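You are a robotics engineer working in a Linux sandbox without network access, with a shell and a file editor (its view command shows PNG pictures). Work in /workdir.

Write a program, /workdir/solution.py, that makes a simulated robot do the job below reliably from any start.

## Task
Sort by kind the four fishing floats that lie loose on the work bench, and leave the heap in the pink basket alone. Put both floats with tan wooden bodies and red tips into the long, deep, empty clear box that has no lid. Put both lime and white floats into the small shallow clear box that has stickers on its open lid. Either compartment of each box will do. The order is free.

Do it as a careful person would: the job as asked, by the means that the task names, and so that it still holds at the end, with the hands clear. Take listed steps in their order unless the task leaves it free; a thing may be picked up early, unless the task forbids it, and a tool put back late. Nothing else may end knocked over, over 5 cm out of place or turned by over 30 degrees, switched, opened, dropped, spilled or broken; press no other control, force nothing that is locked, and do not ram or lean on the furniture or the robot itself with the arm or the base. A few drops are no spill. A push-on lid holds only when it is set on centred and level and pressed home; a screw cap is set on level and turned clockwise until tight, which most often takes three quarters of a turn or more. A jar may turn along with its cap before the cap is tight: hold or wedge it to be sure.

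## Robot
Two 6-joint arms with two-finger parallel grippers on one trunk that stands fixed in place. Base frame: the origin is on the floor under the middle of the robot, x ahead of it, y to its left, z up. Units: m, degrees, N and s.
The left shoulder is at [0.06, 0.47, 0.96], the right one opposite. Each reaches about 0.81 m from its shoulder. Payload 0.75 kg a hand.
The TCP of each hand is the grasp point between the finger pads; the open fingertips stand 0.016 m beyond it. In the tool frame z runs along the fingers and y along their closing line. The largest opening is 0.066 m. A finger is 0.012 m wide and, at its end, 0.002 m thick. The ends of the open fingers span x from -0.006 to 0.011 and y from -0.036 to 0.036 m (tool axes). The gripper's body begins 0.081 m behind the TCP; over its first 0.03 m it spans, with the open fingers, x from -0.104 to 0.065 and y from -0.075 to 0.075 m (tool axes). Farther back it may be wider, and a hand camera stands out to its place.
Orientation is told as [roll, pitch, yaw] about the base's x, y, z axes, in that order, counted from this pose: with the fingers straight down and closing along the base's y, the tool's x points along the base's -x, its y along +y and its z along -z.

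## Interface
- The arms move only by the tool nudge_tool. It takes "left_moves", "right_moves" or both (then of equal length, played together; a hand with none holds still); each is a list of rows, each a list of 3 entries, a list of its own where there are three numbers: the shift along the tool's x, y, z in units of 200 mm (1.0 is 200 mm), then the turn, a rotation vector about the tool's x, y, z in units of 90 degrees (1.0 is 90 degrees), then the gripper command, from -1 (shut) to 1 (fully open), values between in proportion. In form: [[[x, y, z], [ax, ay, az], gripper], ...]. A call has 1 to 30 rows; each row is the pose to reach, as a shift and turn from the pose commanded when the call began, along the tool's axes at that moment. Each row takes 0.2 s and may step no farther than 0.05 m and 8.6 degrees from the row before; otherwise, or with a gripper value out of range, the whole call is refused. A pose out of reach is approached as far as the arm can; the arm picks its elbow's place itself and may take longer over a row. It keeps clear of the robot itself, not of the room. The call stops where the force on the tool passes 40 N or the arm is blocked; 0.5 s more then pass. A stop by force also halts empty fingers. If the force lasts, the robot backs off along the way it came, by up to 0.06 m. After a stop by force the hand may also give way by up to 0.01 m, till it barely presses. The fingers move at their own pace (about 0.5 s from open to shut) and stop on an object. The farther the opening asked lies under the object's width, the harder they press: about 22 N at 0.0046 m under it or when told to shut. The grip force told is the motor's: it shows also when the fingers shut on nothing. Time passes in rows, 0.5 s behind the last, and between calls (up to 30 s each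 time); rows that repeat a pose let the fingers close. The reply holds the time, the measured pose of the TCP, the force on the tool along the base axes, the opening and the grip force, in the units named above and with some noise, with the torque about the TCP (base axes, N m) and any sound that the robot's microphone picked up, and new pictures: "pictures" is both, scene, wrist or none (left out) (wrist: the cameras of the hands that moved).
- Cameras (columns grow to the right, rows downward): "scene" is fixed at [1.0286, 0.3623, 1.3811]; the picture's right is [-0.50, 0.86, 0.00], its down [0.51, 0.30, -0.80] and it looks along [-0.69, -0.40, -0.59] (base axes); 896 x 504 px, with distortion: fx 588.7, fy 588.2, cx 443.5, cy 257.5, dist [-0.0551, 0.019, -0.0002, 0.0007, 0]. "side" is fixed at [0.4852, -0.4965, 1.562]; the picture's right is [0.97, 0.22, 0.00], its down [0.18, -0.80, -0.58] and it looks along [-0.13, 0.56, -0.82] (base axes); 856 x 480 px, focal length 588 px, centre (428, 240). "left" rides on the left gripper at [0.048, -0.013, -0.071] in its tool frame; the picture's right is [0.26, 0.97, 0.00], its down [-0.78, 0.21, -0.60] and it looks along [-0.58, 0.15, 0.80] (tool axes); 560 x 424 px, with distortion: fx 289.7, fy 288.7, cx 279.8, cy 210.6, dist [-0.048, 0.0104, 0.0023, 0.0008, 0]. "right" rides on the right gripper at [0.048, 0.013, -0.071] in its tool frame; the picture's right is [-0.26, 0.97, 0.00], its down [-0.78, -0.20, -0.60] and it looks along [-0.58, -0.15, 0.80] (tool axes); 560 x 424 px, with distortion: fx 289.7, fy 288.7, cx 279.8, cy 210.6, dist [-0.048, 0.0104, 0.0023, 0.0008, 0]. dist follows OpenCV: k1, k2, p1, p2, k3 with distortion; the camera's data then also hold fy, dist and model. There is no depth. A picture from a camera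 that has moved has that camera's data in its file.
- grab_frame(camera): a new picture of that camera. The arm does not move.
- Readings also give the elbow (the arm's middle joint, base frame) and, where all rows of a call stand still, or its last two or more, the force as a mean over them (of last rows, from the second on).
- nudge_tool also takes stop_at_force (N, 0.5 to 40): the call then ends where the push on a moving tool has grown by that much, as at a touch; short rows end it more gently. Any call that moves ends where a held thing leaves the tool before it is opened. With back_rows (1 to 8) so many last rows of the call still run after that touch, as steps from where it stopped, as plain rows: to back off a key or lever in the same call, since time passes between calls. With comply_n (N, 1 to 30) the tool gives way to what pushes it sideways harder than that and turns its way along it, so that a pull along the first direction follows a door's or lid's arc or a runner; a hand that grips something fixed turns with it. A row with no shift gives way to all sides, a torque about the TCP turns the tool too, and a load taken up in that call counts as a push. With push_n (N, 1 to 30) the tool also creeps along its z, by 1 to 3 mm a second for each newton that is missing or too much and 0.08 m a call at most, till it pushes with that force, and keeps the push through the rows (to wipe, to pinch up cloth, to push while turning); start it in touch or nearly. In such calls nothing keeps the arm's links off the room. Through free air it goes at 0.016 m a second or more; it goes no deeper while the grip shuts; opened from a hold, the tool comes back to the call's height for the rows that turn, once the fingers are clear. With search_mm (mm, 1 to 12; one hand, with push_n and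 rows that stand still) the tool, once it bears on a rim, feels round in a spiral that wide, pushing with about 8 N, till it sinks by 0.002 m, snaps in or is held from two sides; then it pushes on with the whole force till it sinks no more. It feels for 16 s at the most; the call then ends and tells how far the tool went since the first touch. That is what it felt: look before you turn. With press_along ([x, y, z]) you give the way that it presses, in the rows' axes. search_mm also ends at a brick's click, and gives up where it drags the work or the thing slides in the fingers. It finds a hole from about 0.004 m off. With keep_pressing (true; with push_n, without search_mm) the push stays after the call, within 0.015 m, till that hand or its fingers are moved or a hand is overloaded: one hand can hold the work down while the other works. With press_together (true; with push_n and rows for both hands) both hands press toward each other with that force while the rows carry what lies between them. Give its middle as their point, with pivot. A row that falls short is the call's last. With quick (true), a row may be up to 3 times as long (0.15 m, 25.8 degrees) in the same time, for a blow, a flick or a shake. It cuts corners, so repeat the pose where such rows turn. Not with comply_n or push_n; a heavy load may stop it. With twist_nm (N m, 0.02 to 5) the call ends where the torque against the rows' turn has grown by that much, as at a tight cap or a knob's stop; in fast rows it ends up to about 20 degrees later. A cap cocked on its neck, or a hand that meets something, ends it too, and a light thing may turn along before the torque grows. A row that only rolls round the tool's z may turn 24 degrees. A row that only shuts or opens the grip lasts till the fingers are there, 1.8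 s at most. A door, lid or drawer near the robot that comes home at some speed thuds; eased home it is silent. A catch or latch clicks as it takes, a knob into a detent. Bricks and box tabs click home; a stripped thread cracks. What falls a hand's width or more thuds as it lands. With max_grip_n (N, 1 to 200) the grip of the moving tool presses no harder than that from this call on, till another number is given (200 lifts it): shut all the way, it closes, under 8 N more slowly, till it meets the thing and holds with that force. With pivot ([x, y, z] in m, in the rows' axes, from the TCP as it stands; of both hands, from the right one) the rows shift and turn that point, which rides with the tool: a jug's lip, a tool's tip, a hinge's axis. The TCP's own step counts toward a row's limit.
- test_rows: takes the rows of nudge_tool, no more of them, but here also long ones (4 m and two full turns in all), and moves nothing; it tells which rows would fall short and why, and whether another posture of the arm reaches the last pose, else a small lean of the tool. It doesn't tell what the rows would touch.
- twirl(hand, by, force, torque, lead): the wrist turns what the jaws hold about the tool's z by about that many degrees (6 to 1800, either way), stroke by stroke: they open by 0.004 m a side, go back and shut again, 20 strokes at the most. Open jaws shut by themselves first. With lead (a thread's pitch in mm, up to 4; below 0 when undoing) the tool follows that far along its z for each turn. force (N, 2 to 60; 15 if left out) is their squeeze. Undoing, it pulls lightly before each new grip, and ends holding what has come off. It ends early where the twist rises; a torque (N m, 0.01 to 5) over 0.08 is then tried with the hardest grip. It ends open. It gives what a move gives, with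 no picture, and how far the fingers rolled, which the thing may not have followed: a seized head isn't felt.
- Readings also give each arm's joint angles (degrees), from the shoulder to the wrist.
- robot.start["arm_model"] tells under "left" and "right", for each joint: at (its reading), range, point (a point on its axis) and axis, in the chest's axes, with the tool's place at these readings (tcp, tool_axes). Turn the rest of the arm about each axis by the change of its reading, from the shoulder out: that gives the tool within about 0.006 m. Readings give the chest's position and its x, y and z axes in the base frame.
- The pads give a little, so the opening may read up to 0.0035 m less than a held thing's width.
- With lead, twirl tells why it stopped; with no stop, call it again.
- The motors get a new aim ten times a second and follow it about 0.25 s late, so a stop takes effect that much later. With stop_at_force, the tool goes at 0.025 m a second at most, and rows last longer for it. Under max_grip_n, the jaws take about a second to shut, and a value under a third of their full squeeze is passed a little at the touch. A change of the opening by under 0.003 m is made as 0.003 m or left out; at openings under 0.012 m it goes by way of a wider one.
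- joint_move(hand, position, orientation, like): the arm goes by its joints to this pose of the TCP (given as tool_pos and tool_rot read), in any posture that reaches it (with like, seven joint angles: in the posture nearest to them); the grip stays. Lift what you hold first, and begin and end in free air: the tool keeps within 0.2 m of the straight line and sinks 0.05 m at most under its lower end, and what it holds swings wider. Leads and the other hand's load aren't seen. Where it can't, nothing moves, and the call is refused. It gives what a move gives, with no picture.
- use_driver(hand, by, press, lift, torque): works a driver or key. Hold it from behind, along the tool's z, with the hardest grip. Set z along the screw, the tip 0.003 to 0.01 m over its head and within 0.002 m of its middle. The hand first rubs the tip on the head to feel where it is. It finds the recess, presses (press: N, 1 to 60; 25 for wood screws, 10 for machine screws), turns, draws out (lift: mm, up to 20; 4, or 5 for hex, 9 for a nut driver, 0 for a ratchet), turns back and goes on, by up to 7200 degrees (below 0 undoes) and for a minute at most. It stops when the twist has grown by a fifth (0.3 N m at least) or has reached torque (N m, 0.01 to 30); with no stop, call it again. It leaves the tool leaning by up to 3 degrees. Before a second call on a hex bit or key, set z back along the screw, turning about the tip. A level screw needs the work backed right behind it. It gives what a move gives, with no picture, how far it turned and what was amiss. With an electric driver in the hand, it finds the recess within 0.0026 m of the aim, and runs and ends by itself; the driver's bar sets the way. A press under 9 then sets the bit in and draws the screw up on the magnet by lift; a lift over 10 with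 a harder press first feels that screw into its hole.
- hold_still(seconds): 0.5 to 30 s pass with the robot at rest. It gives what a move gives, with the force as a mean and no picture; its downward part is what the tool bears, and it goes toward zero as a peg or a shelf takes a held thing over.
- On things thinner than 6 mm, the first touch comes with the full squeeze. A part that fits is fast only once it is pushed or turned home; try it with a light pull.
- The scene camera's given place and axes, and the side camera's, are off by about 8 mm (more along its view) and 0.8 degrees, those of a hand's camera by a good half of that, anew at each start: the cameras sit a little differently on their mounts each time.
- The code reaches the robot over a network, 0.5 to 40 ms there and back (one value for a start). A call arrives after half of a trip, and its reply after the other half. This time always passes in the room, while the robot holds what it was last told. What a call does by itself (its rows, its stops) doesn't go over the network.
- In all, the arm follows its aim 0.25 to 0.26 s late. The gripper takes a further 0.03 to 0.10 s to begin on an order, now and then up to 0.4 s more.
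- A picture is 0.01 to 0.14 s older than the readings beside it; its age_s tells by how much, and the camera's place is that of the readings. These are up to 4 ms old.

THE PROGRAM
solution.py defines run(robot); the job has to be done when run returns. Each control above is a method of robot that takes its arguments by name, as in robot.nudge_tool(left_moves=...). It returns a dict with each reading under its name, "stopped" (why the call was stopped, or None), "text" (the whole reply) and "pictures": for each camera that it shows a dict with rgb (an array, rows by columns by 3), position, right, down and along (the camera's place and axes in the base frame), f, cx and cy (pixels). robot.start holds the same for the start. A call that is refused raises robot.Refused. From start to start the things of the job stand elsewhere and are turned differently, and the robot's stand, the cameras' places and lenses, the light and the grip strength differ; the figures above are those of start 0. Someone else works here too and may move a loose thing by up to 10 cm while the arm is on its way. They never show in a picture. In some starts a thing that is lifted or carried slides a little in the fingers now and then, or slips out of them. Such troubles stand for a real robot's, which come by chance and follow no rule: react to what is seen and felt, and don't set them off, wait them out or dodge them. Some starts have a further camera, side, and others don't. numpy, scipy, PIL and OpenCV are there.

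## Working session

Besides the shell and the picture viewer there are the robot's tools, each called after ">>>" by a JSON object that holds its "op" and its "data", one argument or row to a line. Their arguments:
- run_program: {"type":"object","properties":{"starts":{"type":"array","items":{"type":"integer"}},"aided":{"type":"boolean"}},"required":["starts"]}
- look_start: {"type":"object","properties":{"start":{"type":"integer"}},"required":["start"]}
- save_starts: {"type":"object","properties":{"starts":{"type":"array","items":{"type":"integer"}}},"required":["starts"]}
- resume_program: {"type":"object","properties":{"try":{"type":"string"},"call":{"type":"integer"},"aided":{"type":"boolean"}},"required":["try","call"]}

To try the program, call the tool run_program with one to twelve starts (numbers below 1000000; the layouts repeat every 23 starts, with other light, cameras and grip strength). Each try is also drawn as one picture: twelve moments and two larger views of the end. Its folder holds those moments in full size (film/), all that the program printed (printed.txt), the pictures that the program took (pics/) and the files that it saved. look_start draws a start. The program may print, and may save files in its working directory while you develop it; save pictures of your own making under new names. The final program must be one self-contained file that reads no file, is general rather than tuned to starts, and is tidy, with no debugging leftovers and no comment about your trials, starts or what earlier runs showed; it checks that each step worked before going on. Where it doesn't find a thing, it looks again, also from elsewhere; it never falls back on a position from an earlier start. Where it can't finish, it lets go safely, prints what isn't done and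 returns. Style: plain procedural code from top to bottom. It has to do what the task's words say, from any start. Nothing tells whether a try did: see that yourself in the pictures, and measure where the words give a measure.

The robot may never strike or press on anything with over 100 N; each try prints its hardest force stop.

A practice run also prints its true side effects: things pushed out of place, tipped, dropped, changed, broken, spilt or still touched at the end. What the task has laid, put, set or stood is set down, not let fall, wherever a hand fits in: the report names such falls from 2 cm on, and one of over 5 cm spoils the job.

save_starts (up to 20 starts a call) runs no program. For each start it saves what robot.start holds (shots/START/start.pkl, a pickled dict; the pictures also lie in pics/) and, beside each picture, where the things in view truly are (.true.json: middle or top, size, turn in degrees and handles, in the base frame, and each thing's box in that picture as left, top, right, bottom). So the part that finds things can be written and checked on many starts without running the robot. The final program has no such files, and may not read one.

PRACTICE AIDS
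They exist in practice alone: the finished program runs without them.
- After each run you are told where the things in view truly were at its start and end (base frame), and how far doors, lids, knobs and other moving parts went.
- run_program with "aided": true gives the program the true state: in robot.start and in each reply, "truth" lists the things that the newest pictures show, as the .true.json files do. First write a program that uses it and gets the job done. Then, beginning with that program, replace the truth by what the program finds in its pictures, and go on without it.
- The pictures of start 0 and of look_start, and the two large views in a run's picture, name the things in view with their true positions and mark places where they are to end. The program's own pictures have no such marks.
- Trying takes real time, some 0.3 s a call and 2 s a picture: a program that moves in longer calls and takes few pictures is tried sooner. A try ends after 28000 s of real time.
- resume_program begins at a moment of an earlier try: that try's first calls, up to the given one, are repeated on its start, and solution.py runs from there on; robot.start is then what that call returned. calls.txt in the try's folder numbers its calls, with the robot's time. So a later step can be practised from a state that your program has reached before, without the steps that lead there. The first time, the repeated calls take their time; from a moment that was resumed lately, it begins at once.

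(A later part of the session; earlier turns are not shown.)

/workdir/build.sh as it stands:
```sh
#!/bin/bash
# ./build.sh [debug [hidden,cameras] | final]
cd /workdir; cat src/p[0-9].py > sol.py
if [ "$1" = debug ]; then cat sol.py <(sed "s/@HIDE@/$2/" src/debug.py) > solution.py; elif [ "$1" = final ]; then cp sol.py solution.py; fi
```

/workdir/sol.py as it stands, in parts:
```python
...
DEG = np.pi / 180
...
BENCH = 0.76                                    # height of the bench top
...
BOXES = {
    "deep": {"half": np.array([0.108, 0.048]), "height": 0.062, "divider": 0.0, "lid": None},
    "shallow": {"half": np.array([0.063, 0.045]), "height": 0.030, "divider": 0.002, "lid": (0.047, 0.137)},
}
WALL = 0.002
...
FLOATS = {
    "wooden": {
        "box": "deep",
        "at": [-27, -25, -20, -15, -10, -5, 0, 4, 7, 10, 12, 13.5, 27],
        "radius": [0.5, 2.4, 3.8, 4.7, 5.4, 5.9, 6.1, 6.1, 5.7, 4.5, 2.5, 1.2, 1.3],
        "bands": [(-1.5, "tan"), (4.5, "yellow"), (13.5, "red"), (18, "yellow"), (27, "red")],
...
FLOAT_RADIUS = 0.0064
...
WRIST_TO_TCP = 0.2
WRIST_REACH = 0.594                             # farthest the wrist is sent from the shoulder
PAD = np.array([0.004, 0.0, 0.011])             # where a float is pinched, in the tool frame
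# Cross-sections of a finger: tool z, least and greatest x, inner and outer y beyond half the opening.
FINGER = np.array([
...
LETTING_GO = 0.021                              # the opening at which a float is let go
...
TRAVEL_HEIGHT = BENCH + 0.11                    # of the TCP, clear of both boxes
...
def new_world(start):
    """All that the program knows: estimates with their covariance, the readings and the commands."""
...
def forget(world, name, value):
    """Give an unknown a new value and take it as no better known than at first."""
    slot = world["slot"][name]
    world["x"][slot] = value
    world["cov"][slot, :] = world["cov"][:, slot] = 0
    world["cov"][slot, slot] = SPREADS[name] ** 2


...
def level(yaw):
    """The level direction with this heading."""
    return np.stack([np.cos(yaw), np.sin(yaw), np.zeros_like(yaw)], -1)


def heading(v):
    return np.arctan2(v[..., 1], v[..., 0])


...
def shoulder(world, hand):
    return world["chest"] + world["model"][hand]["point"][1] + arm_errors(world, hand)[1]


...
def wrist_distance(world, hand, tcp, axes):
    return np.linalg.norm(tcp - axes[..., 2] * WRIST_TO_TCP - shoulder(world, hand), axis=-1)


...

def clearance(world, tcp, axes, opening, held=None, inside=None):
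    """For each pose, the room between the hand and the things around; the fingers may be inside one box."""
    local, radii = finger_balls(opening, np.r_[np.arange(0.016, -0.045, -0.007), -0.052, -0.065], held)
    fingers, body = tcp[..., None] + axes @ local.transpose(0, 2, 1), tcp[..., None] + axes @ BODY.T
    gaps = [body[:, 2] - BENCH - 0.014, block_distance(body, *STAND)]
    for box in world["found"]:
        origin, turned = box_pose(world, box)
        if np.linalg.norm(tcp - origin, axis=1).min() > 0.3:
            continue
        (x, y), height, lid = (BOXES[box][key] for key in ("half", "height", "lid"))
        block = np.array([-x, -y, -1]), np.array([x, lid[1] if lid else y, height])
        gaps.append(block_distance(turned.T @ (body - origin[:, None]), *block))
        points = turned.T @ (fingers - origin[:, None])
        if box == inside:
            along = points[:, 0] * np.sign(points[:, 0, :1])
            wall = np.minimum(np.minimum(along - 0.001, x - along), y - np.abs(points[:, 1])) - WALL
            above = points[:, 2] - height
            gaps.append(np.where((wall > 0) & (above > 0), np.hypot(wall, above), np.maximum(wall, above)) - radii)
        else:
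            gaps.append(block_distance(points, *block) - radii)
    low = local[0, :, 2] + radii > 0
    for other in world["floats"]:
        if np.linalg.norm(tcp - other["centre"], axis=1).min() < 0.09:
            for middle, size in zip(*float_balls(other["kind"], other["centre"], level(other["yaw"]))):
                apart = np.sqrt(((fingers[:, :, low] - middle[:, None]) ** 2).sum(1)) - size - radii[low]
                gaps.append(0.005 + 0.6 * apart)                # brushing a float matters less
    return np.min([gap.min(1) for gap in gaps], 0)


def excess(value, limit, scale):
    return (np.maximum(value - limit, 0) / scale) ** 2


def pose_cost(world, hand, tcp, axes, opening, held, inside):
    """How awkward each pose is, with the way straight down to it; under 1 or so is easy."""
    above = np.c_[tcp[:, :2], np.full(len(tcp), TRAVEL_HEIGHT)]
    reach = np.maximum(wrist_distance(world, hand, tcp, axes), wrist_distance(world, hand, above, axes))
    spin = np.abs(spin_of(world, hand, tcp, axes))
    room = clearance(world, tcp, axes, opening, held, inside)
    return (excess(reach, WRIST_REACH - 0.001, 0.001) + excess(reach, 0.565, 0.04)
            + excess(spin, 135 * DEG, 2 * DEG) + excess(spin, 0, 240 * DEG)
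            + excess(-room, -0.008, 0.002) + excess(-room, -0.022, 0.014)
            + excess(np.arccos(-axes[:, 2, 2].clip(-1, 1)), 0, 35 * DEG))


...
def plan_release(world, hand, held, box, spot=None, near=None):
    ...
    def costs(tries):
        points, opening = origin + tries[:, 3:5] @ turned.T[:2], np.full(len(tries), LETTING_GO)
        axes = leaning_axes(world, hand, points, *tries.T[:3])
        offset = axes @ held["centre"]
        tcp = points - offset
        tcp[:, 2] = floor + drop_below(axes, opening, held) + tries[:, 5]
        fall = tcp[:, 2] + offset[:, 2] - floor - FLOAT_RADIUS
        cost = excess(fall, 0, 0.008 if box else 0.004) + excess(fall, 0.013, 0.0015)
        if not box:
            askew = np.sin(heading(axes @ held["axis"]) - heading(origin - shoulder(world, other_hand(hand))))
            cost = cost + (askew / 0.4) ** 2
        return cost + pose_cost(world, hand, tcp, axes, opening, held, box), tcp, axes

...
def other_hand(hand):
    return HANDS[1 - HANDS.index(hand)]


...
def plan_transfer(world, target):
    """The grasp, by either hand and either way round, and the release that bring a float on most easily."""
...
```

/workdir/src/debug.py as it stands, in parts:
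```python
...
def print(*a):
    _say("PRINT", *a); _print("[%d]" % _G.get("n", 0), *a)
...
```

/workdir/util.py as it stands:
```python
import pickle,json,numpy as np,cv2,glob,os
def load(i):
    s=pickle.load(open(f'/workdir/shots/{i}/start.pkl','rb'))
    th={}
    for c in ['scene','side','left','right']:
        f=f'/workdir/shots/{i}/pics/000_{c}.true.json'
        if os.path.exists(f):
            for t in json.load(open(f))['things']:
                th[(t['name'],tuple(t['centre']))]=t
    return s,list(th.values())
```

View /workdir/v.jpg

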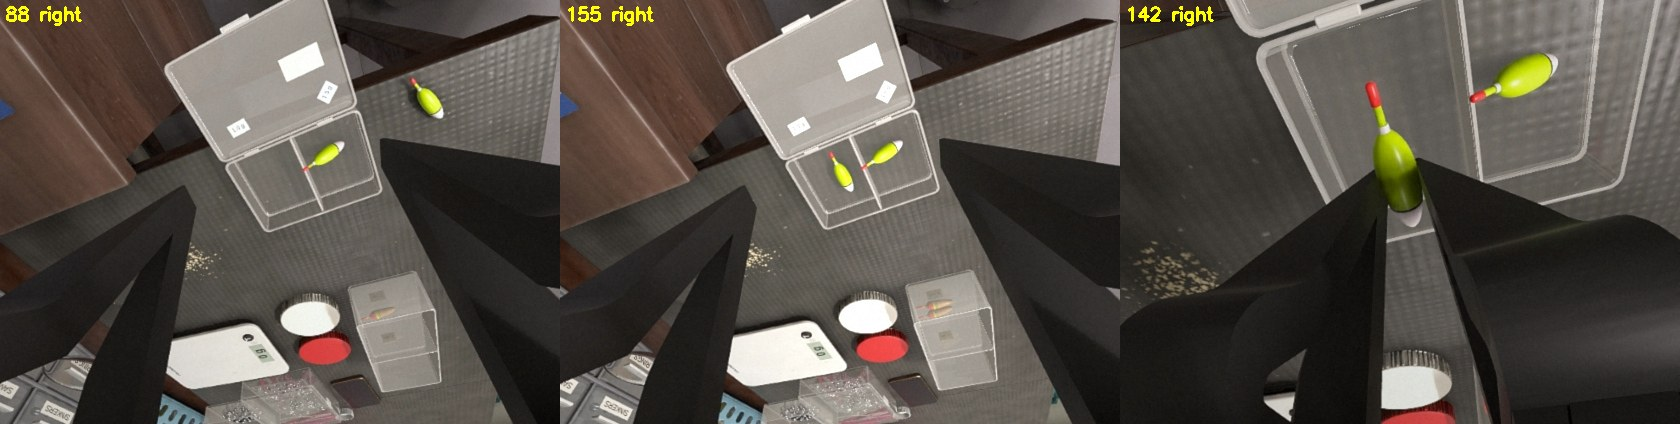

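```bash
cd /workdir && cat > t23.py <<'E'
import re,glob,sys,numpy as np
for f in sorted(glob.glob(sys.argv[1]+'/trace.txt')):
    seq=[];prev=None
    for l in open(f):
        m=re.match(r'\[\s*(\d+).*?\] drive (\w+) n(\d+) at \[(.*?)\] err \[(.*?)\] dq .*F \[(.*?)\]',l)
        if m:
            n,h,k=int(m[1]),m[2],int(m[3]); e=np.array(m[5].split(),float); F=np.array(m[6].split(','),float)
            if k==1: seq.append((n,e[2],F[2],np.hypot(*e[:2])))
            else: seq=[];prev=(e,F)
        if '] lower' in l:
            print(f[5:16],seq[0][0],'d0 %4.1f'%prev[0][2],'lag',' '.join('%4.1f'%s[1] for s in seq[-7:]),'| Fz',' '.join('%4.1f'%s[2] for s in seq[-4:]),'| xy %.1f'%max(s[3] for s in seq),l.split('lower')[1].split('(')[0])
E
python t23.py 'runs/009*' | cut -c5-
```

```text
start10 28 d0  1.8 lag -0.0 -1.0  1.9  4.9 | Fz  5.7  4.7  7.8 11.1 | xy 1.4  short 8.6 
start10 39 d0 -0.2 lag -0.2  0.2 -0.1  3.0 | Fz  5.5  6.4  6.3  3.8 | xy 1.6  short 11.3 
start10 47 d0  0.6 lag  2.1 -0.3  1.7  0.8  2.5  2.4 -0.4 | Fz  4.4  4.4  5.3  4.8 | xy 1.2  short -1.1 
start10 67 d0  2.6 lag  1.3  0.8  1.7  4.7  7.7 | Fz  4.9  6.4  8.8 11.6 | xy 1.3  short 7.9 
start10 83 d0  2.0 lag  1.3  0.4  1.0  0.6  1.2  0.2  1.5 | Fz  6.2  6.3  4.7  5.7 | xy 1.6  short -0.5 
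start10 103 d0  2.0 lag  2.4 -0.6  1.4  4.2  7.2 | Fz  3.5  7.7 11.6 14.2 | xy 0.9  short 7.8 
start10 122 d0  1.6 lag  1.4  0.6  0.4  0.6  1.1  1.1  2.0 | Fz  4.8  5.0  4.9  4.6 | xy 1.6  short 0.4 
start10 143 d0  1.4 lag  1.6 -2.7  0.9  4.0 | Fz  3.4  3.7  6.7 10.7 | xy 2.2  short 7.9 
start10 155 d0  1.8 lag  0.6  2.5  1.0  3.5  4.6  4.3  7.1 | Fz  5.8  6.5  5.2  5.3 | xy 1.1  short 5.3 
start10 178 d0  1.2 lag  0.6  1.1  1.7  3.7  6.7 | Fz  4.0  4.7 10.1 12.8 | xy 1.5  short 7.8 
start10 191 d0 -0.8 lag  0.3 -2.2 -2.1 -6.2 -0.4  0.8  1.7 | Fz  5.2  4.1  4.9  5.6 | xy 2.5  short 2.5 
start10 215 d0  1.0 lag -0.7  1.0  1.3  3.9 | Fz  5.2  4.3  5.3  7.9 | xy 1.0  short 8.2 
start10 230 d0  1.4 lag -1.4 -0.4 -1.8 -1.2 -3.3 -1.6 -0.4 | Fz  5.2  4.3  4.7  6.7 | xy 3.0  short -1.8 
start10 254 d0 -5.7 lag -3.2 -5.9 -2.9 | Fz -3.7  8.7 10.3 | xy 4.5  short 8.3 
start10 265 d0 -12.0 lag -8.0 | Fz -5.5 | xy 2.6  short 13.6 
start10 280 d0  1.3 lag  0.8  2.0  2.2  3.6  6.6 | Fz  4.5  5.3  8.4 10.5 | xy 2.2  short 7.7 
start10 297 d0  1.0 lag  0.6  0.8 -0.3 -0.8 -1.1 -1.0 -0.9 | Fz  5.8  4.8  4.7  6.0 | xy 2.2  short -1.9 
start10 322 d0  0.0 lag  0.9 -0.7 -0.4  2.6 | Fz  4.6  3.7  5.3  8.0 | xy 1.2  short 7.5 
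start10 334 d0  2.0 lag  0.7  0.8  0.6  2.4  1.2 -0.7 -0.8 | Fz  5.1  5.1  4.4  5.4 | xy 1.7  short -2.7 
start11 28 d0 -0.5 lag -1.4  0.1  0.5  3.5 | Fz  4.1  4.6  6.1  8.2 | xy 1.8  short 8.7 
start11 42 d0  0.6 lag  0.6  1.2  0.4 -0.2 -0.8 -0.2 -0.4 | Fz  4.9  5.2  4.7  5.0 | xy 1.7  short -1.0 
start11 67 d0  0.2 lag -0.3  0.3  0.5  3.4 | Fz  4.7  5.7  5.0  8.8 | xy 0.6  short 8.1 
start11 79 d0  0.8 lag -2.0 -1.9 -1.5 -1.7 -1.8  0.5  1.4 | Fz  4.3  4.5  5.2  6.4 | xy 2.1  short 0.6 
start11 103 d0  1.0 lag  0.5  0.9  4.1 | Fz  4.9  5.2 10.2 | xy 1.3  short 11.4 
start11 114 d0  0.6 lag  0.8  0.1  0.3  0.6  0.3 -2.1 -0.8 | Fz  4.5  5.3  3.6  4.8 | xy 1.3  short -1.4 
start11 134 d0 -0.7 lag -0.5  3.2 | Fz  2.9  4.9 | xy 1.8  short 14.8 
start11 148 d0  1.1 lag -1.3  0.4  4.2 | Fz  4.1  5.2  7.7 | xy 1.9  short 11.4 
start11 158 d0 -0.5 lag -1.6 -1.0 -1.4 -0.0  0.3 -0.8  0.2 | Fz  4.1  5.2  4.6  6.2 | xy 1.2  short 0.7 
start4/ 28 d0  0.9 lag  1.2  0.4  1.9  4.7 | Fz  5.2  5.9  6.7  8.1 | xy 1.3  short 9.0 
start4/ 39 d0  0.8 lag  0.1  1.4  1.8  1.1  0.8  1.3  1.3 | Fz  5.0  5.4  5.7  4.8 | xy 1.7  short 0.5 
start4/ 62 d0 -0.2 lag -0.5 -1.7  1.4  4.5 | Fz  5.6  5.5  7.4 11.3 | xy 2.7  short 9.5 
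start4/ 74 d0 -0.1 lag -0.0 -0.6 -2.9 -4.4 -4.0 -2.7 -1.3 | Fz  5.2  5.8  6.1  5.9 | xy 3.5  short -1.1 
start4/ 98 d0 -1.6 lag  0.1 -0.1  1.9 | Fz  3.9  6.0  8.1 | xy 0.8  short 10.9 
start4/ 108 d0  1.2 lag  0.7  0.8  0.7 -2.5  0.2  0.4  0.3 | Fz  1.9  5.8  5.2  4.5 | xy 2.0  short -0.9 
start4/ 128 d0 -0.1 lag  1.1  1.2  1.9  4.9 | Fz  4.9  5.3  6.1  8.4 | xy 1.2  short 9.8 
start4/ 140 d0  1.2 lag  0.9 -1.2 -1.4 -1.3 -0.2 -0.5  1.0 | Fz  4.2  5.9  4.4  5.7 | xy 2.6  short -0.2 
start5/ 28 d0  1.0 lag  1.2  1.1  2.3  5.3 | Fz  5.0  5.4  7.0 11.6 | xy 0.8  short 9.5 
start5/ 39 d0  0.1 lag  1.2  1.8  0.1  1.6  1.1  1.6  2.2 | Fz  5.3  4.9  4.8  6.3 | xy 1.6  short 2.1 
start5/ 63 d0  0.9 lag  1.6  0.9  1.9  4.4 | Fz  5.2  5.4  5.7  8.0 | xy 1.7  short 8.6 
start5/ 75 d0  0.8 lag  1.8 -1.5  1.3  1.5  1.6  1.5  2.1 | Fz  5.7  5.6  4.9  5.5 | xy 1.7  short 1.3 
start5/ 99 d0  1.0 lag  1.8  1.3  2.3  5.2 | Fz  5.6  4.7  7.4  9.9 | xy 1.0  short 9.5 
start5/ 110 d0  0.6 lag  0.9 -0.5  1.2  1.4  1.9  1.5  1.2 | Fz  4.4  5.3  5.9  5.7 | xy 1.3  short 0.6 
start5/ 130 d0  1.4 lag  1.2  0.2  2.0  5.0 | Fz  5.6  5.9  9.9 12.9 | xy 1.4  short 9.0 
start5/ 142 d0  1.7 lag  1.3  1.4  0.9  0.6  1.0  1.4  0.6 | Fz  4.6  5.8  5.5  4.8 | xy 1.1  short -1.2 
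start6/ 27 d0 -0.5 lag -0.5 -0.6 -0.1  2.9 | Fz  4.9  4.6  6.9  9.9 | xy 0.8  short 8.1 
start6/ 38 d0 -0.7 lag  0.2 -1.3  0.2 -0.5  0.0 -0.0 -0.8 | Fz  4.7  5.0  4.8  6.4 | xy 1.0  short -0.1 
start6/ 59 d0  0.3 lag  0.6  1.9  2.7  5.3 | Fz  4.4  4.1  4.9  5.9 | xy 2.4  short 10.0 
start6/ 71 d0 -0.1 lag  0.7  0.3  0.5  1.3  0.7  1.6  2.5 | Fz  5.0  5.2  6.5  6.4 | xy 0.9  short 2.5 
start6/ 93 d0 -0.4 lag  0.0 -0.1 -0.3  2.6 | Fz  4.8  4.9  5.0  9.0 | xy 1.2  short 7.8 
start6/ 104 d0  0.6 lag  0.4  0.2  0.4  0.4  0.5  0.1  0.2 | Fz  4.0  4.7  4.0  4.9 | xy 0.8  short -0.4 
start6/ 128 d0  0.3 lag  0.2  0.1  0.1  3.0 | Fz  4.7  4.0  5.5 10.3 | xy 0.9  short 7.7 
start6/ 139 d0 -0.3 lag  1.2 -0.3 -1.7 -1.8  0.9  1.1  0.4 | Fz  3.8  4.9  4.5  3.7 | xy 1.0  short 0.7 
start7/ 28 d0  1.0 lag  0.0  0.5  3.1  6.1 | Fz  4.7  5.6  7.0  9.3 | xy 1.0  short 10.4 
start7/ 39 d0  1.7 lag  2.1  1.9  2.1  2.1 -0.1  1.0  1.9 | Fz  6.0  5.5  4.6  7.3 | xy 0.9  short 0.3 
start7/ 59 d0  1.3 lag  1.2  1.7  3.0  5.9 | Fz  5.6  5.1  5.1  9.3 | xy 1.0  short 9.9 
start7/ 70 d0  1.5 lag  1.1  0.3 -2.6 -0.9  3.4  3.5  1.6 | Fz  4.0  5.3  4.7  6.2 | xy 3.1  short 0.1 
start7/ 94 d0  0.7 lag  1.6 -0.8  1.4  4.4 | Fz  4.6  4.3  6.3  8.8 | xy 0.8  short 8.9 
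start7/ 105 d0  0.2 lag  0.4  0.4  0.2  0.6  0.9  0.4  0.8 | Fz  5.4  5.5  5.8  5.1 | xy 1.1  short 0.6 
start7/ 125 d0  1.5 lag  1.1  1.6  2.5  5.4 | Fz  4.3  5.3  5.8  9.2 | xy 0.9  short 9.3 
start7/ 136 d0  2.6 lag -3.6 -1.4  2.0  2.0 -0.0 -0.9  0.4 | Fz  4.6  4.6  4.6  6.4 | xy 2.8  short -2.3 
start7/ 160 d0 -0.5 lag -0.4  1.0  1.1  2.7  5.6 | Fz  5.1  4.8  7.3 10.0 | xy 1.1  short 7.8 
start7/ 173 d0 -0.0 lag  0.4 -0.2  1.3 -0.3  0.7  0.7 -0.4 | Fz  5.3  5.2  5.1  4.9 | xy 1.0  short -0.4 
start8/ 28 d0  0.3 lag -0.6 -0.4  2.7  5.6 | Fz  4.7  3.7  7.1  9.3 | xy 1.5  short 10.2 
start8/ 39 d0  1.5 lag -1.3  0.3 -0.7  1.7  0.6  1.0  1.8 | Fz  3.3  4.5  6.1  5.6 | xy 2.5  short 0.3 
start8/ 63 d0 -1.8 lag  0.2  0.8  1.8  4.7 | Fz  3.5  4.7  5.2 10.4 | xy 0.9  short 10.8 
start8/ 75 d0  0.7 lag  2.1 -0.2  1.4  0.8  1.1  1.4  0.4 | Fz  5.3  4.7  4.2  5.8 | xy 1.6  short -0.4 
start8/ 97 d0  1.0 lag  1.1  0.1  1.7  4.6 | Fz  5.1  3.9  5.0 10.2 | xy 1.5  short 8.8 
start8/ 109 d0  0.3 lag  2.1  3.1  1.8  0.2 -1.1  0.2 -2.2 | Fz  4.1  5.1  4.8  4.6 | xy 2.2  short -2.5 
start8/ 133 d0 -0.4 lag  0.2  0.8  1.9  4.9 | Fz  4.4  4.9  6.8  9.8 | xy 1.4  short 10.1 
start8/ 144 d0 -0.1 lag  0.4  1.5  1.4  0.6 -0.3 -0.2 -0.7 | Fz  4.4  4.8  5.2  4.6 | xy 1.9  short -0.5 
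start9/ 27 d0  0.3 lag -0.1  0.2  2.9 | Fz  5.7  5.7  7.7 | xy 2.3  short 10.6 
start9/ 37 d0  0.5 lag  2.3  3.5  3.0  2.0  1.2  0.8  0.1 | Fz  5.4  4.7  4.7  5.0 | xy 1.8  short -0.3 
start9/ 57 d0  1.5 lag  0.5  0.4  3.9  6.9 | Fz  4.9  5.8 10.4 12.6 | xy 1.2  short 10.8 
start9/ 73 d0 -0.7 lag  1.0 -0.1 -0.1 -0.4 -0.0  1.1  0.7 | Fz  4.0  4.6  5.8  5.3 | xy 2.8  short 1.3 
start9/ 97 d0 -0.3 lag  0.0  0.2  0.9  3.9 | Fz  5.0  5.8  8.7 10.5 | xy 1.0  short 9.0 
start9/ 109 d0  2.2 lag -1.1 -0.7  0.3 -2.0  1.2  0.2  0.9 | Fz  3.9  5.2  5.5  5.2 | xy 1.3  short -1.3 
start9/ 132 d0  1.5 lag  1.2  0.7  2.6  5.6 | Fz  4.7  5.2  8.3 11.5 | xy 2.4  short 9.5 
start9/ 143 d0 -2.2 lag  1.7  0.4 -2.0 -2.7 -1.4 -4.9 -4.2 | Fz  5.0  5.3  4.7  4.1 | xy 2.9  short -2.0 
start9/ 167 d0 -1.1 lag  0.7  0.8  0.7  3.6 | Fz  5.9  6.4  8.2  9.4 | xy 0.8  short 9.2 
start9/ 179 d0 -6.6 lag  0.7 | Fz -0.7 | xy 1.5  short 58.8 
start9/ 188 d0  1.8 lag  1.6  0.6  1.5  1.7  1.7  1.6 -0.2 | Fz  5.0  5.7  5.5  5.9 | xy 1.2  short -1.6 
start9/ 209 d0 -2.3 lag -0.5  0.4 -0.4  2.6 | Fz  5.9  5.4  5.7  7.6 | xy 0.7  short 9.0 
start9/ 221 d0 -3.7 lag -0.5 -4.3 -5.0 -3.3 -3.8 -5.2 -1.1 | Fz  3.7  4.3  3.7  5.0 | xy 4.2  short 8.7 
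```

```bash
cd /workdir && cp -r src src_run009 && python - <<'E'
import re
def sub(f,a,b,n=1):
    s=open(f).read(); assert s.count(a)>=1,(f,a); open(f,'w').write(s.replace(a,b) if n==0 else s.replace(a,b,n))
sub('src/p1.py','''WRIST_REACH = 0.594                             # farthest the wrist is sent from the shoulder
''','''WRIST_REACH = 0.594                             # farthest the wrist is sent from the shoulder
EASY_REACH = 0.555                              # beyond it, friction blurs the motion and reads as a great force
''')
sub('src/p4.py','excess(reach, 0.565, 0.04)','excess(reach, EASY_REACH, 0.012)')
sub('src/p4.py','''        if not box:
            askew = np.sin(heading(axes @ held["axis"]) - heading(origin - shoulder(world, other_hand(hand))))
            cost = cost + (askew / 0.4) ** 2
''','''        yaw = heading(axes @ held["axis"])
        if box:
            for end in FLOATS[held["kind"]]["at"][0], FLOATS[held["kind"]]["at"][-1]:
                lying = tries[:, 3:5] + (level(yaw) @ turned)[:, :2] * end / 1000
                cost = cost + excess(-wall_room(box, lying[:, 0] * np.sign(tries[:, 3]), lying[:, 1]), -0.004, 0.003)
        else:
            cost = cost + (np.sin(yaw - heading(origin - shoulder(world, other_hand(hand)))) / 0.4) ** 2
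''')
sub('src/p4.py','''            along = points[:, 0] * np.sign(points[:, 0, :1])
            wall = np.minimum(np.minimum(along - 0.001, x - along), y - np.abs(points[:, 1])) - WALL
''','''            wall = wall_room(box, points[:, 0] * np.sign(points[:, 0, :1]), points[:, 1])
''')
sub('src/p4.py','''def clearance(''','''def wall_room(box, along, across):
    """How far a place in a compartment, measured from the box's middle, is from the nearest wall."""
    x, y = BOXES[box]["half"]
    return np.minimum(np.minimum(along - 0.001, x - along), y - np.abs(across)) - WALL


def clearance(''')
E
./build.sh && cat > t10.py <<'E'
import sys,time
from util import load
from sol import *
NAMES={'deep':'deep sorting box','shallow':'labelled sorting box'}
def tworld(i):
    s,th=load(i); w=new_world(s)
    for b in BOXES:
        t=[t for t in th if t['name']==NAMES[b]][0]; forget(w,b,np.r_[t['centre'][:2],t['yaw']*DEG]); w['found'].add(b)
    F=[]
    for t in th:
        if 'float' in t['name']:
            k='lime' if 'lime' in t['name'] else 'wooden'
            c=np.r_[t['centre'][:2],BENCH+FLOAT_RADIUS]-(0.004*level(t['yaw']*DEG) if k=='lime' else 0)
            F.append(dict(kind=k,centre=c,yaw=t['yaw']*DEG))
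    return w,F,th
def elbow(w,h,p):
    r=max(wrist_distance(w,h,*p),wrist_distance(w,h,np.r_[p[0][:2],TRAVEL_HEIGHT],p[1])); return 2*np.degrees(np.arccos(min(1,r/.606)))
if __name__=='__main__':
  for i in range(int(sys.argv[1]),int(sys.argv[2])):
    w,F,th=tworld(i); out=[]
    for f in sorted(F,key=lambda f:f['kind']):
        w['floats']=[g for g in F if g is not f]
        g,r=plan_transfer(w,f)
        tcp,axes=r['pose']; room=clearance(w,tcp[None],axes[None],np.array([LETTING_GO]),g['held'],r['box'])[0]
        out.append('%s%s g%.0f e%.0f r%4.1f%s e%.0f l%.0f rm%.0f f%.0f'%(f['kind'][0],g['hand'][0].upper(),g['cost'],elbow(w,g['hand'],g['pose']),r['cost'],' ' if r['box'] else 'H',elbow(w,g['hand'],r['pose']),np.degrees(np.arccos(-axes[2,2])),room*1e3,r['fall']*1e3))
    print('%2d'%i,' | '.join(out),flush=True)
E
export OMP_NUM_THREADS=1; (python t10.py 0 12 > o1.txt & python t10.py 12 23 > o2.txt; wait); cat o1.txt o2.txt
```

```text
 0 lR g0 e47 r 2.1  e79 l9 rm8 f8 | lR g0 e47 r 2.0  e72 l11 rm7 f4 | wL g1 e46 r10.5  e37 l35 rm4 f10 | wL g1 e47 r 9.2  e36 l35 rm5 f9
 1 lR g0 e47 r 2.2  e51 l10 rm8 f8 | lR g0 e59 r 2.1  e52 l11 rm7 f3 | wL g1 e47 r 9.4  e36 l35 rm5 f8 | wL g0 e62 r 8.4  e37 l36 rm6 f12
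 2 lR g3 e46 r 1.6  e75 l12 rm8 f5 | lR g0 e70 r 2.2  e62 l6 rm7 f8 | wL g0 e47 r 8.9  e39 l37 rm5 f12 | wL g1 e45 r 8.3  e39 l37 rm6 f11
 3 lR g0 e47 r 2.1  e51 l5 rm7 f7 | lR g0 e72 r 2.2  e60 l5 rm7 f6 | wL g5 e44 r10.9  e36 l34 rm4 f9 | wL g0 e61 r 8.3  e38 l36 rm7 f13
 4 lR g7 e41 r 1.8  e65 l6 rm8 f6 | lR g0 e47 r 2.1  e64 l6 rm8 f8 | wL g3 e56 r10.1  e40 l37 rm4 f8 | wL g0 e46 r 7.7  e39 l36 rm6 f12
 5 lR g0 e47 r 2.0  e47 l1 rm7 f4 | lR g0 e63 r 2.4  e54 l5 rm8 f8 | wL g7 e45 r 9.2  e37 l36 rm6 f11 | wL g0 e63 r 8.3  e38 l37 rm6 f12
 6 lR g6 e44 r 1.7  e63 l20 rm8 f5 | lR g0 e63 r 2.3  e61 l19 rm7 f7 | wL g0 e47 r 5.6  e39 l33 rm7 f10 | wL g0 e54 r 5.7  e41 l34 rm6 f8
 7 lL g2 e47 r13.9H e46 l27 rm38 f5 | lR g2 e46 r 1.6  e57 l14 rm8 f5 | wL g0 e47 r11.6  e35 l37 rm5 f12 | wL g1 e46 r12.5  e34 l36 rm5 f13
 8 lR g5 e44 r 1.7  e64 l13 rm9 f7 | lR g0 e60 r 2.3  e68 l17 rm7 f6 | wL g2 e46 r12.9  e36 l37 rm3 f10 | wL g0 e57 r11.4  e34 l38 rm6 f13
 9 lL g2 e47 r 4.5  e42 l35 rm7 f10 | lR g0 e67 r 2.2  e58 l8 rm7 f8 | wL g0 e47 r 8.2  e37 l36 rm6 f12 | wL g0 e47 r 8.5  e36 l35 rm6 f9
10 lL g1 e46 r25.5  e22 l49 rm5 f14 | lR g0 e53 r 2.2  e48 l11 rm7 f8 | wL g3 e41 r10.8  e35 l37 rm6 f12 | wL g0 e47 r11.0  e35 l37 rm6 f13
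11 lR g3 e45 r 1.6  e73 l13 rm8 f6 | lR g0 e47 r 2.2  e48 l13 rm7 f7 | wL g3 e45 r11.0  e33 l33 rm4 f6 | wL g0 e51 r 8.4  e36 l36 rm6 f12
12 lR g0 e47 r 2.0  e71 l5 rm7 f7 | lR g0 e59 r 2.2  e66 l6 rm8 f8 | wL g0 e47 r 8.1  e39 l39 rm5 f10 | wL g0 e48 r 7.4  e38 l38 rm6 f11
13 lR g2 e46 r 1.6  e62 l19 rm8 f4 | lR g0 e69 r 2.1  e50 l2 rm7 f6 | wL g0 e46 r10.4  e35 l35 rm7 f14 | wL g1 e52 r 9.6  e36 l35 rm5 f8
14 lR g5 e44 r 1.7  e57 l14 rm8 f6 | lR g0 e50 r 2.2  e47 l5 rm8 f8 | wL g1 e46 r11.8  e34 l34 rm5 f13 | wL g0 e56 r 8.9  e36 l35 rm6 f13
15 lR g0 e58 r 2.2  e86 l18 rm7 f6 | lR g0 e96 r 2.2  e69 l5 rm8 f8 | wL g0 e101 r 0.4  e69 l2 rm15 f3 | wL g0 e71 r 0.4  e73 l4 rm15 f2
16 lR g0 e47 r 2.0  e73 l6 rm8 f8 | lR g0 e62 r 2.0  e52 l1 rm7 f5 | wL g3 e45 r 8.1  e40 l33 rm5 f9 | wL g0 e57 r 5.8  e41 l34 rm7 f11
17 lR g1 e46 r 2.0  e49 l10 rm8 f7 | lR g0 e54 r 2.2  e55 l5 rm7 f8 | wL g4 e45 r11.0  e33 l33 rm4 f5 | wL g4 e58 r11.2  e30 l32 rm5 f4
18 lR g1 e46 r 1.7  e59 l8 rm8 f6 | lR g0 e55 r 2.2  e48 l6 rm8 f8 | wL g1 e47 r 9.9  e36 l35 rm4 f8 | wL g0 e64 r 8.5  e38 l37 rm6 f13
19 lL g0 e61 r11.6H e47 l4 rm24 f1 | lR g1 e46 r 2.0  e50 l12 rm7 f7 | wL g1 e46 r13.9  e34 l39 rm4 f11 | wL g0 e60 r13.1  e32 l38 rm5 f13
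20 lR g2 e46 r 2.0  e63 l8 rm7 f7 | lR g4 e61 r 2.0  e60 l6 rm8 f7 | wL g2 e47 r 8.7  e38 l37 rm6 f13 | wL g1 e64 r 8.3  e38 l37 rm6 f12
21 lR g10 e39 r 1.7  e55 l16 rm9 f6 | lR g0 e60 r 2.3  e47 l13 rm8 f8 | wL g2 e46 r24.1  e27 l43 rm2 f14 | wL g0 e47 r23.9  e24 l42 rm3 f15
22 lL g0 e47 r18.9H e47 l2 rm39 f1 | lR g0 e53 r 2.0  e52 l10 rm7 f6 | wL g4 e45 r13.5  e26 l31 rm5 f3 | wL g0 e47 r11.0  e38 l38 rm4 f13
```

```bash
cd /workdir && grep -v "match_known\|absorb_box\|search_box\|see_floats" runs/009_start10/trace.txt | awk -F'[][ ]+' '$2>=248 && $2<=268' | sed 's/  */ /g' | cut -c1-190; grep -v "match_known\|absorb_box\|search_box\|see_floats" runs/009_start10/trace.txt | awk -F'[][ ]+' '($2>=76 && $2<=80)||($2>=113&&$2<=119)' | sed 's/  */ /g' | cut -c1-190
```

```text
[248 444.4] plan_transfer right g 0.2 [ 1. -0. 1. 33.] r 3.0 shallow [ 17. 2. 0. -34. -12. 10.] fall 10 (4.1s)
[249 455.1] drive right n23 at [312. 13. 900.] err [ 3.3 2.1 -7.4] dq [-0.4 1.7 -1.6 0.5 0.5 -0.6] F [-11.0, -24.3, -2.6] w 0.0660 (0.0s)
[250 455.1] plan_grasp right g 0.1 [ 1. -0. 1. 33.] (0.1s)
[251 458.5] drive right n11 at [346. -13. 808.] err [ 4.2 2.1 -5.9] dq [-0.5 1.7 -2.1 0.6 0.9 -0.9] F [1.8, 4.3, 5.1] w 0.0330 (0.0s)
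[252 458.5] plan_grasp right g 0.1 [ 1. -0. 1. 33.] (0.0s)
[253 460.6] drive right n5 at [345. -14. 785.] err [ 3.2 1.2 -5.7] dq [-0.4 1.4 -1.5 0.6 0.5 -0.8] F [1.6, 4.6, 5.2] w 0.0330 (0.0s)
[254 461.5] drive right n1 at [341. -13. 783.] err [ 2.3 3.9 -3.2] dq [-0.2 1.3 -1.9 0.7 0.7 -0.7] F [9.1, 16.8, -3.7] w 0.0330 (0.0s)
[255 462.5] drive right n1 at [341. -14. 776.] err [ 1.6 2.6 -5.9] dq [-0.2 1.5 -1.7 0.7 0.7 -0.5] F [-6.2, -11.5, 8.7] w 0.0330 (0.0s)
[256 463.4] drive right n1 at [341. -14. 776.] err [ 1.6 2.6 -2.9] dq [-0.2 1.2 -1.8 0.6 1. -0.5] F [-7.0, -11.3, 10.3] w 0.0329 (0.0s)
[257 464.6] lower short 8.3 (0.1s)
[258 467.0] TRUTH large lime float [0.337, -0.009, 0.767] -32.0 4
[258 467.0] set_fingers right 0.000 -> 0.0120 12.3N z 777.5 (0.0s)
[259 468.6] TRUTH large lime float [0.337, -0.014, 0.789] -32.0 5
[259 468.6] drive right n4 at [346. -14. 799.] err [ 3.3 1.7 -6.6] dq [-0.4 1.5 -1.5 0.7 0.3 -0.8] F [4.7, 8.8, -7.7] w 0.0120 (0.0s)
[260 468.6] see_held_float (array([ 4. , -0. , 9.7]), array([-1. , -0. , -0.01])) -> (array([6. , 0. , 9.1]), array([-0.99, -0.08, -0.11]), np.float64(0.92)) (0.1s)
[260 468.6] plan_release r 3.1 shallow [ 17. 2. 1. -35. -12. 10.] fall 11 (0.1s)
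[260 468.6] carry_height 0.825 (0.0s)
[261 474.3] TRUTH large lime float [0.506, -0.116, 0.802] 44.0 7
[262 475.6] TRUTH large lime float [0.522, -0.125, 0.803] 51.0 7
[262 475.6] drive right n27 at [ 530. -126. 816.] err [ 4. 1.6 -9.5] dq [-0.2 2.8 -3.6 0.3 1.6 -0.7] F [7.5, 5.7, 3.2] w 0.0120 (0.1s)
[263 475.6] see_held_float (array([6. , 0. , 9.1]), array([-0.99, -0.08, -0.11])) -> (array([ 4.2, 0. , 11.6]), array([-0.99, -0.08, -0.15]), np.float64(0.83)) (0.1s)
[263 475.6] plan_release r 2.8 shallow [ 21. 2. 1. -34. -12. 9.] fall 10 (0.1s)
[263 475.6] carry_height 0.825 (0.0s)
[264 478.2] TRUTH large lime float [0.52, -0.127, 0.793] 54.0 7
[264 478.2] drive right n7 at [ 528. -128. 805.] err [ 2.5 0.5 -12. ] dq [-0.2 2.7 -2.9 0.2 1.2 -0.5] F [9.8, 7.1, 3.0] w 0.0120 (0.0s)
[265 479.2] TRUTH large lime float [0.517, -0.127, 0.793] 54.0 7
[265 479.2] drive right n1 at [ 525. -128. 805.] err [ 2.1 1.5 -8. ] dq [-0.1 2. -2.4 0.1 1.1 -0.2] F [26.7, 21.2, -5.5] w 0.0120 (0.0s)
[266 480.3] TRUTH large lime float [0.521, -0.124, 0.794] 54.0 8
[266 480.3] lower short 13.6 (0.0s)
[267 481.5] TRUTH large lime float [0.54, -0.127, 0.77] -89.0 4
[267 481.5] TRUTH large lime float [0.507, -0.113, 0.77] 118.0 45
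[267 481.5] set_fingers right 0.021 -> 0.0210 0.0N z 805.6 (0.0s)
[268 483.9] drive right n8 at [ 533. -122. 862.] err [ 3.6 2.4 -7.6] dq [-0.1 2.7 -3.7 0.3 1.5 -0.4] F [-3.8, -2.7, -8.3] w 0.0210 (0.0s)
[ 76 156.5] TRUTH large lime float [0.521, -0.116, 0.828] -57.0 54
[ 76 156.5] drive left n21 at [ 521. -108. 836.] err [-0.9 0.4 1.3] dq [-0.1 -0.2 0. 0.5 0.5 -0.4] F [-21.1, 24.7, 4.4] w 0.0122 (0.0s)
[ 77 156.5] see_held_float (array([ 3.9, 0. , 12.5]), array([-0.99, 0.04, -0.13])) -> (array([ 2.9, 0. , 14.2]), array([-0.99, 0.06, -0.16]), np.float64(0.83)) (0.0s)
[ 77 156.5] plan_release r 11.0 shallow [ -3. -4. -3. -23. 4. 2.] fall 15 (0.1s)
[ 77 156.5] carry_height 0.840 (0.0s)
[ 78 158.0] STOPPED stopped in row 3 (left hand): the force on the tool passed its limit at 40 N (the readings are from after the stop); the commanded pose is now the measured one
[ 78 158.0] TRUTH large lime float [0.52, -0.116, 0.832] -57.0 54
[ 79 158.8] TRUTH large lime float [0.519, -0.115, 0.831] -57.0 53
[ 79 158.8] PRINT setback: stopped in row 3 (left hand): the force on the tool passed its limit at 40 N (the readings are from after the stop); the commanded pose is now the measured one
[ 79 158.8] plan_release r 0.4 [0.514 0.064 0.766] [88. -6. 13. -1. 3. 1.] fall 1 (0.1s)
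[ 79 158.8] carry_height 0.825 (0.0s)
[ 80 164.3] TRUTH large lime float [0.51, 0.068, 0.814] 46.0 21
[ 80 164.3] drive left n22 at [513. 72. 825.] err [-0.3 -0. 0.2] dq [ 0. 0.1 -0.2 -0.1 0.3 -0. ] F [19.5, -16.7, -4.8] w 0.0122 (0.0s)
[113 220.7] TRUTH wooden float [0.678, 0.116, 0.853] 133.0 38
[113 220.7] drive left n36 at [680. 116. 866.] err [-1.5 -2.4 0.8] dq [ 0.2 -0. -0.1 0.1 0.2 -0.2] F [-28.9, 18.8, 1.5] w 0.0114 (0.0s)
[114 220.7] see_held_float (array([7.8, 0. , 7.5]), array([ 1. , -0.06, -0.06])) -> (array([8.8, 0. , 6.8]), array([ 0.99, -0.05, -0.11]), np.float64(0.72)) (0.0s)
[114 220.7] plan_release r 6.0 deep [-18. 7. 40. -43. -14. 4.] fall 12 (0.1s)
[114 220.7] carry_height 0.865 (0.0s)
[115 222.2] STOPPED stopped in row 4 (left hand): the force on the tool passed its limit at 40 N (the readings are from after the stop); the commanded pose is now the measured one
[115 222.2] TRUTH wooden float [0.678, 0.12, 0.847] 134.0 37
[116 223.0] TRUTH wooden float [0.678, 0.12, 0.848] 134.0 37
[116 223.0] PRINT setback: stopped in row 4 (left hand): the force on the tool passed its limit at 40 N (the readings are from after the stop); the commanded pose is now the measured one
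[116 223.0] plan_release r 1.0 [0.518 0.17 0.766] [85. 0. -0. -0. -1. 1.] fall 4 (0.1s)
[116 223.0] carry_height 0.865 (0.1s)
[117 224.5] STOPPED stopped in row 3 (left hand): the force on the tool passed its limit at 40 N (the readings are from after the stop); the commanded pose is now the measured one
[117 224.5] TRUTH wooden float [0.678, 0.12, 0.856] 134.0 37
[118 225.3] TRUTH wooden float [0.678, 0.12, 0.857] 134.0 37
[118 225.3] PRINT setback: stopped in row 3 (left hand): the force on the tool passed its limit at 40 N (the readings are from after the stop); the commanded pose is now the measured one
[118 225.3] plan_release r 1.0 [0.518 0.17 0.766] [84. 0. 0. 2. 2. 1.] fall 4 (0.1s)
[118 225.3] carry_height 0.840 (0.0s)
[119 230.7] TRUTH wooden float [0.517, 0.171, 0.83] -126.0 3
[119 230.7] drive left n21 at [526. 178. 841.] err [ 0.4 -0.8 0.6] dq [-0. -0. -0.1 0.3 -0.1 -0.1] F [24.0, -15.8, -4.1] w 0.0114 (0.0s)
```

```bash
cd /workdir && grep "drive right\|STOPPED" runs/009_start10/trace.txt | sed 's/  */ /g; s/dq.*//' | cut -c1-100 | head -30;  grep "drive right\|STOPPED" runs/009_start9/trace.txt | sed 's/  */ /g; s/dq.*//' | cut -c1-100 | sed -n '4,12p;26,40p'; python - <<'E'
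import pickle
L=pickle.load(open('/workdir/runs/009_start10/log.pkl','rb'))
for n in (77,78,79,80,115,116,117,118): 
    r=L[n][2]; print(n,r['right_tool_pos'],r['left_tool_pos'])
print(L[78][2]['text'][:700])
E
```

```text
[ 4 8.2] drive right n17 at [ 311. -402. 1000.] err [ 0.6 -1.7 -0.4] 
[ 15 38.1] drive right n13 at [ 434. -192. 988.] err [ 0. -0.3 -2.2] 
[ 17 41.8] drive right n14 at [450. -86. 961.] err [ 0.8 -0.9 0.9] 
[ 20 48.7] drive right n27 at [ 542. -207. 930.] err [ 0.7 0.3 -0.1] 
[ 22 61.7] drive right n17 at [ 310. -399. 999.] err [ 0.3 0.9 -1.1] 
[ 78 158.0] STOPPED stopped in row 3 (left hand): the force on the tool passed its limit at 40 N (th
[115 222.2] STOPPED stopped in row 4 (left hand): the force on the tool passed its limit at 40 N (th
[117 224.5] STOPPED stopped in row 3 (left hand): the force on the tool passed its limit at 40 N (th
[168 313.7] drive right n15 at [ 481. -162. 955.] err [ 1.5 2.4 -5.3] 
[170 318.0] drive right n15 at [ 315. -400. 997.] err [ 4.6 0.3 -3.3] 
[225 412.2] STOPPED stopped in row 4 (left hand): the force on the tool passed its limit at 40 N (th
[249 455.1] drive right n23 at [312. 13. 900.] err [ 3.3 2.1 -7.4] 
[251 458.5] drive right n11 at [346. -13. 808.] err [ 4.2 2.1 -5.9] 
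[253 460.6] drive right n5 at [345. -14. 785.] err [ 3.2 1.2 -5.7] 
[254 461.5] drive right n1 at [341. -13. 783.] err [ 2.3 3.9 -3.2] 
[255 462.5] drive right n1 at [341. -14. 776.] err [ 1.6 2.6 -5.9] 
[256 463.4] drive right n1 at [341. -14. 776.] err [ 1.6 2.6 -2.9] 
[259 468.6] drive right n4 at [346. -14. 799.] err [ 3.3 1.7 -6.6] 
[262 475.6] drive right n27 at [ 530. -126. 816.] err [ 4. 1.6 -9.5] 
[264 478.2] drive right n7 at [ 528. -128. 805.] err [ 2.5 0.5 -12. ] 
[265 479.2] drive right n1 at [ 525. -128. 805.] err [ 2.1 1.5 -8. ] 
[268 483.9] drive right n8 at [ 533. -122. 862.] err [ 3.6 2.4 -7.6] 
[270 487.4] drive right n7 at [ 485. -161. 951.] err [ 4.3 3.9 -9.1] 
[272 491.6] drive right n15 at [ 317. -399. 995.] err [ 7.3 1.4 -5.1] 
[292 526.3] STOPPED stopped in row 4 (left hand): the force on the tool passed its limit at 40 N (th
[356 633.1] drive right n15 at [ 490. -162. 948.] err [ 8.7 2. -11.6] 
[358 637.4] drive right n15 at [ 321. -398. 993.] err [10.6 2.5 -7.3] 
[ 20 47.8] drive right n27 at [ 460. -197. 929.] err [ 1.1 0.4 -1.1] 
[ 22 54.0] drive right n10 at [322. -88. 906.] err [-0.3 0.1 -1.1] 
[ 24 57.3] drive right n11 at [318. -44. 815.] err [1.6 2.3 0.7] 
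[ 26 59.2] drive right n5 at [317. -44. 791.] err [0.2 1.6 0.3] 
[ 27 60.1] drive right n1 at [317. -45. 784.] err [ 0.7 2.2 -0.1] 
[ 28 61.0] drive right n1 at [318. -46. 779.] err [0.9 1.7 0.2] 
[ 29 62.0] drive right n1 at [317. -45. 779.] err [0.7 1.8 2.9] 
[ 32 66.9] drive right n4 at [318. -45. 805.] err [ 0.5 0.2 -1. ] 
[ 34 71.7] drive right n19 at [427. -93. 824.] err [-0.6 -1.1 -0.5] 
[124 213.5] drive right n13 at [ 313. -399. 1000.] err [ 2.7 0.9 -0.1] 
[181 296.9] STOPPED stopped in row 3 (left hand): the force on the tool passed its limit at 40 N (th
[183 299.5] STOPPED stopped in row 5 (left hand): the force on the tool passed its limit at 40 N (th
[241 393.6] drive right n14 at [ 391. -154. 955.] err [ 2.5 0.6 -4.6] 
[243 397.6] drive right n14 at [ 314. -397. 998.] err [ 4.6 3. -1.8] Traceback (most recent call last):
  File "<stdin>", line 4, in <module>
KeyError: 'right_tool_pos'
```

```bash
cd /workdir && cat > t24.py <<'E'
import re,glob,sys,numpy as np
A=[];B=[]
for f in sorted(glob.glob('runs/00[89]*/trace.txt')):
    if 'start10' in f or 'start9' in f: continue
    seq=[];prev=None
    for l in open(f):
        m=re.match(r'\[\s*(\d+).*?\] drive (\w+) n(\d+) at \[(.*?)\] err \[(.*?)\] dq .*F \[(.*?)\]',l)
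        if m:
            k=int(m[3]); e=np.array(m[5].split(),float)
            if k==1: seq.append(e)
            else: seq=[];prev=e
        if '] lower' in l and len(seq)>2:
            for e in seq[:-2]: A.append(e); B.append(e-prev)
A=np.array(A);B=np.array(B)
for X in A,B: print(len(X),X.mean(0).round(2),X.std(0).round(2),np.percentile(np.hypot(X[:,0],X[:,1]),[50,90,99]).round(1),np.percentile(X[:,2],[1,10,50,90,99,100]))
E
python t24.py
```

```text
330 [-0.25  0.28  0.26] [0.99 0.84 1.35] [1.  2.  3.3] [-4.371 -1.4    0.5    1.7    2.3    3.4  ]
330 [-0.3   0.15 -0.15] [1.27 1.2  1.47] [1.3 2.8 4.3] [-4.371 -2.31   0.1    1.51   2.371  3.1  ]
```

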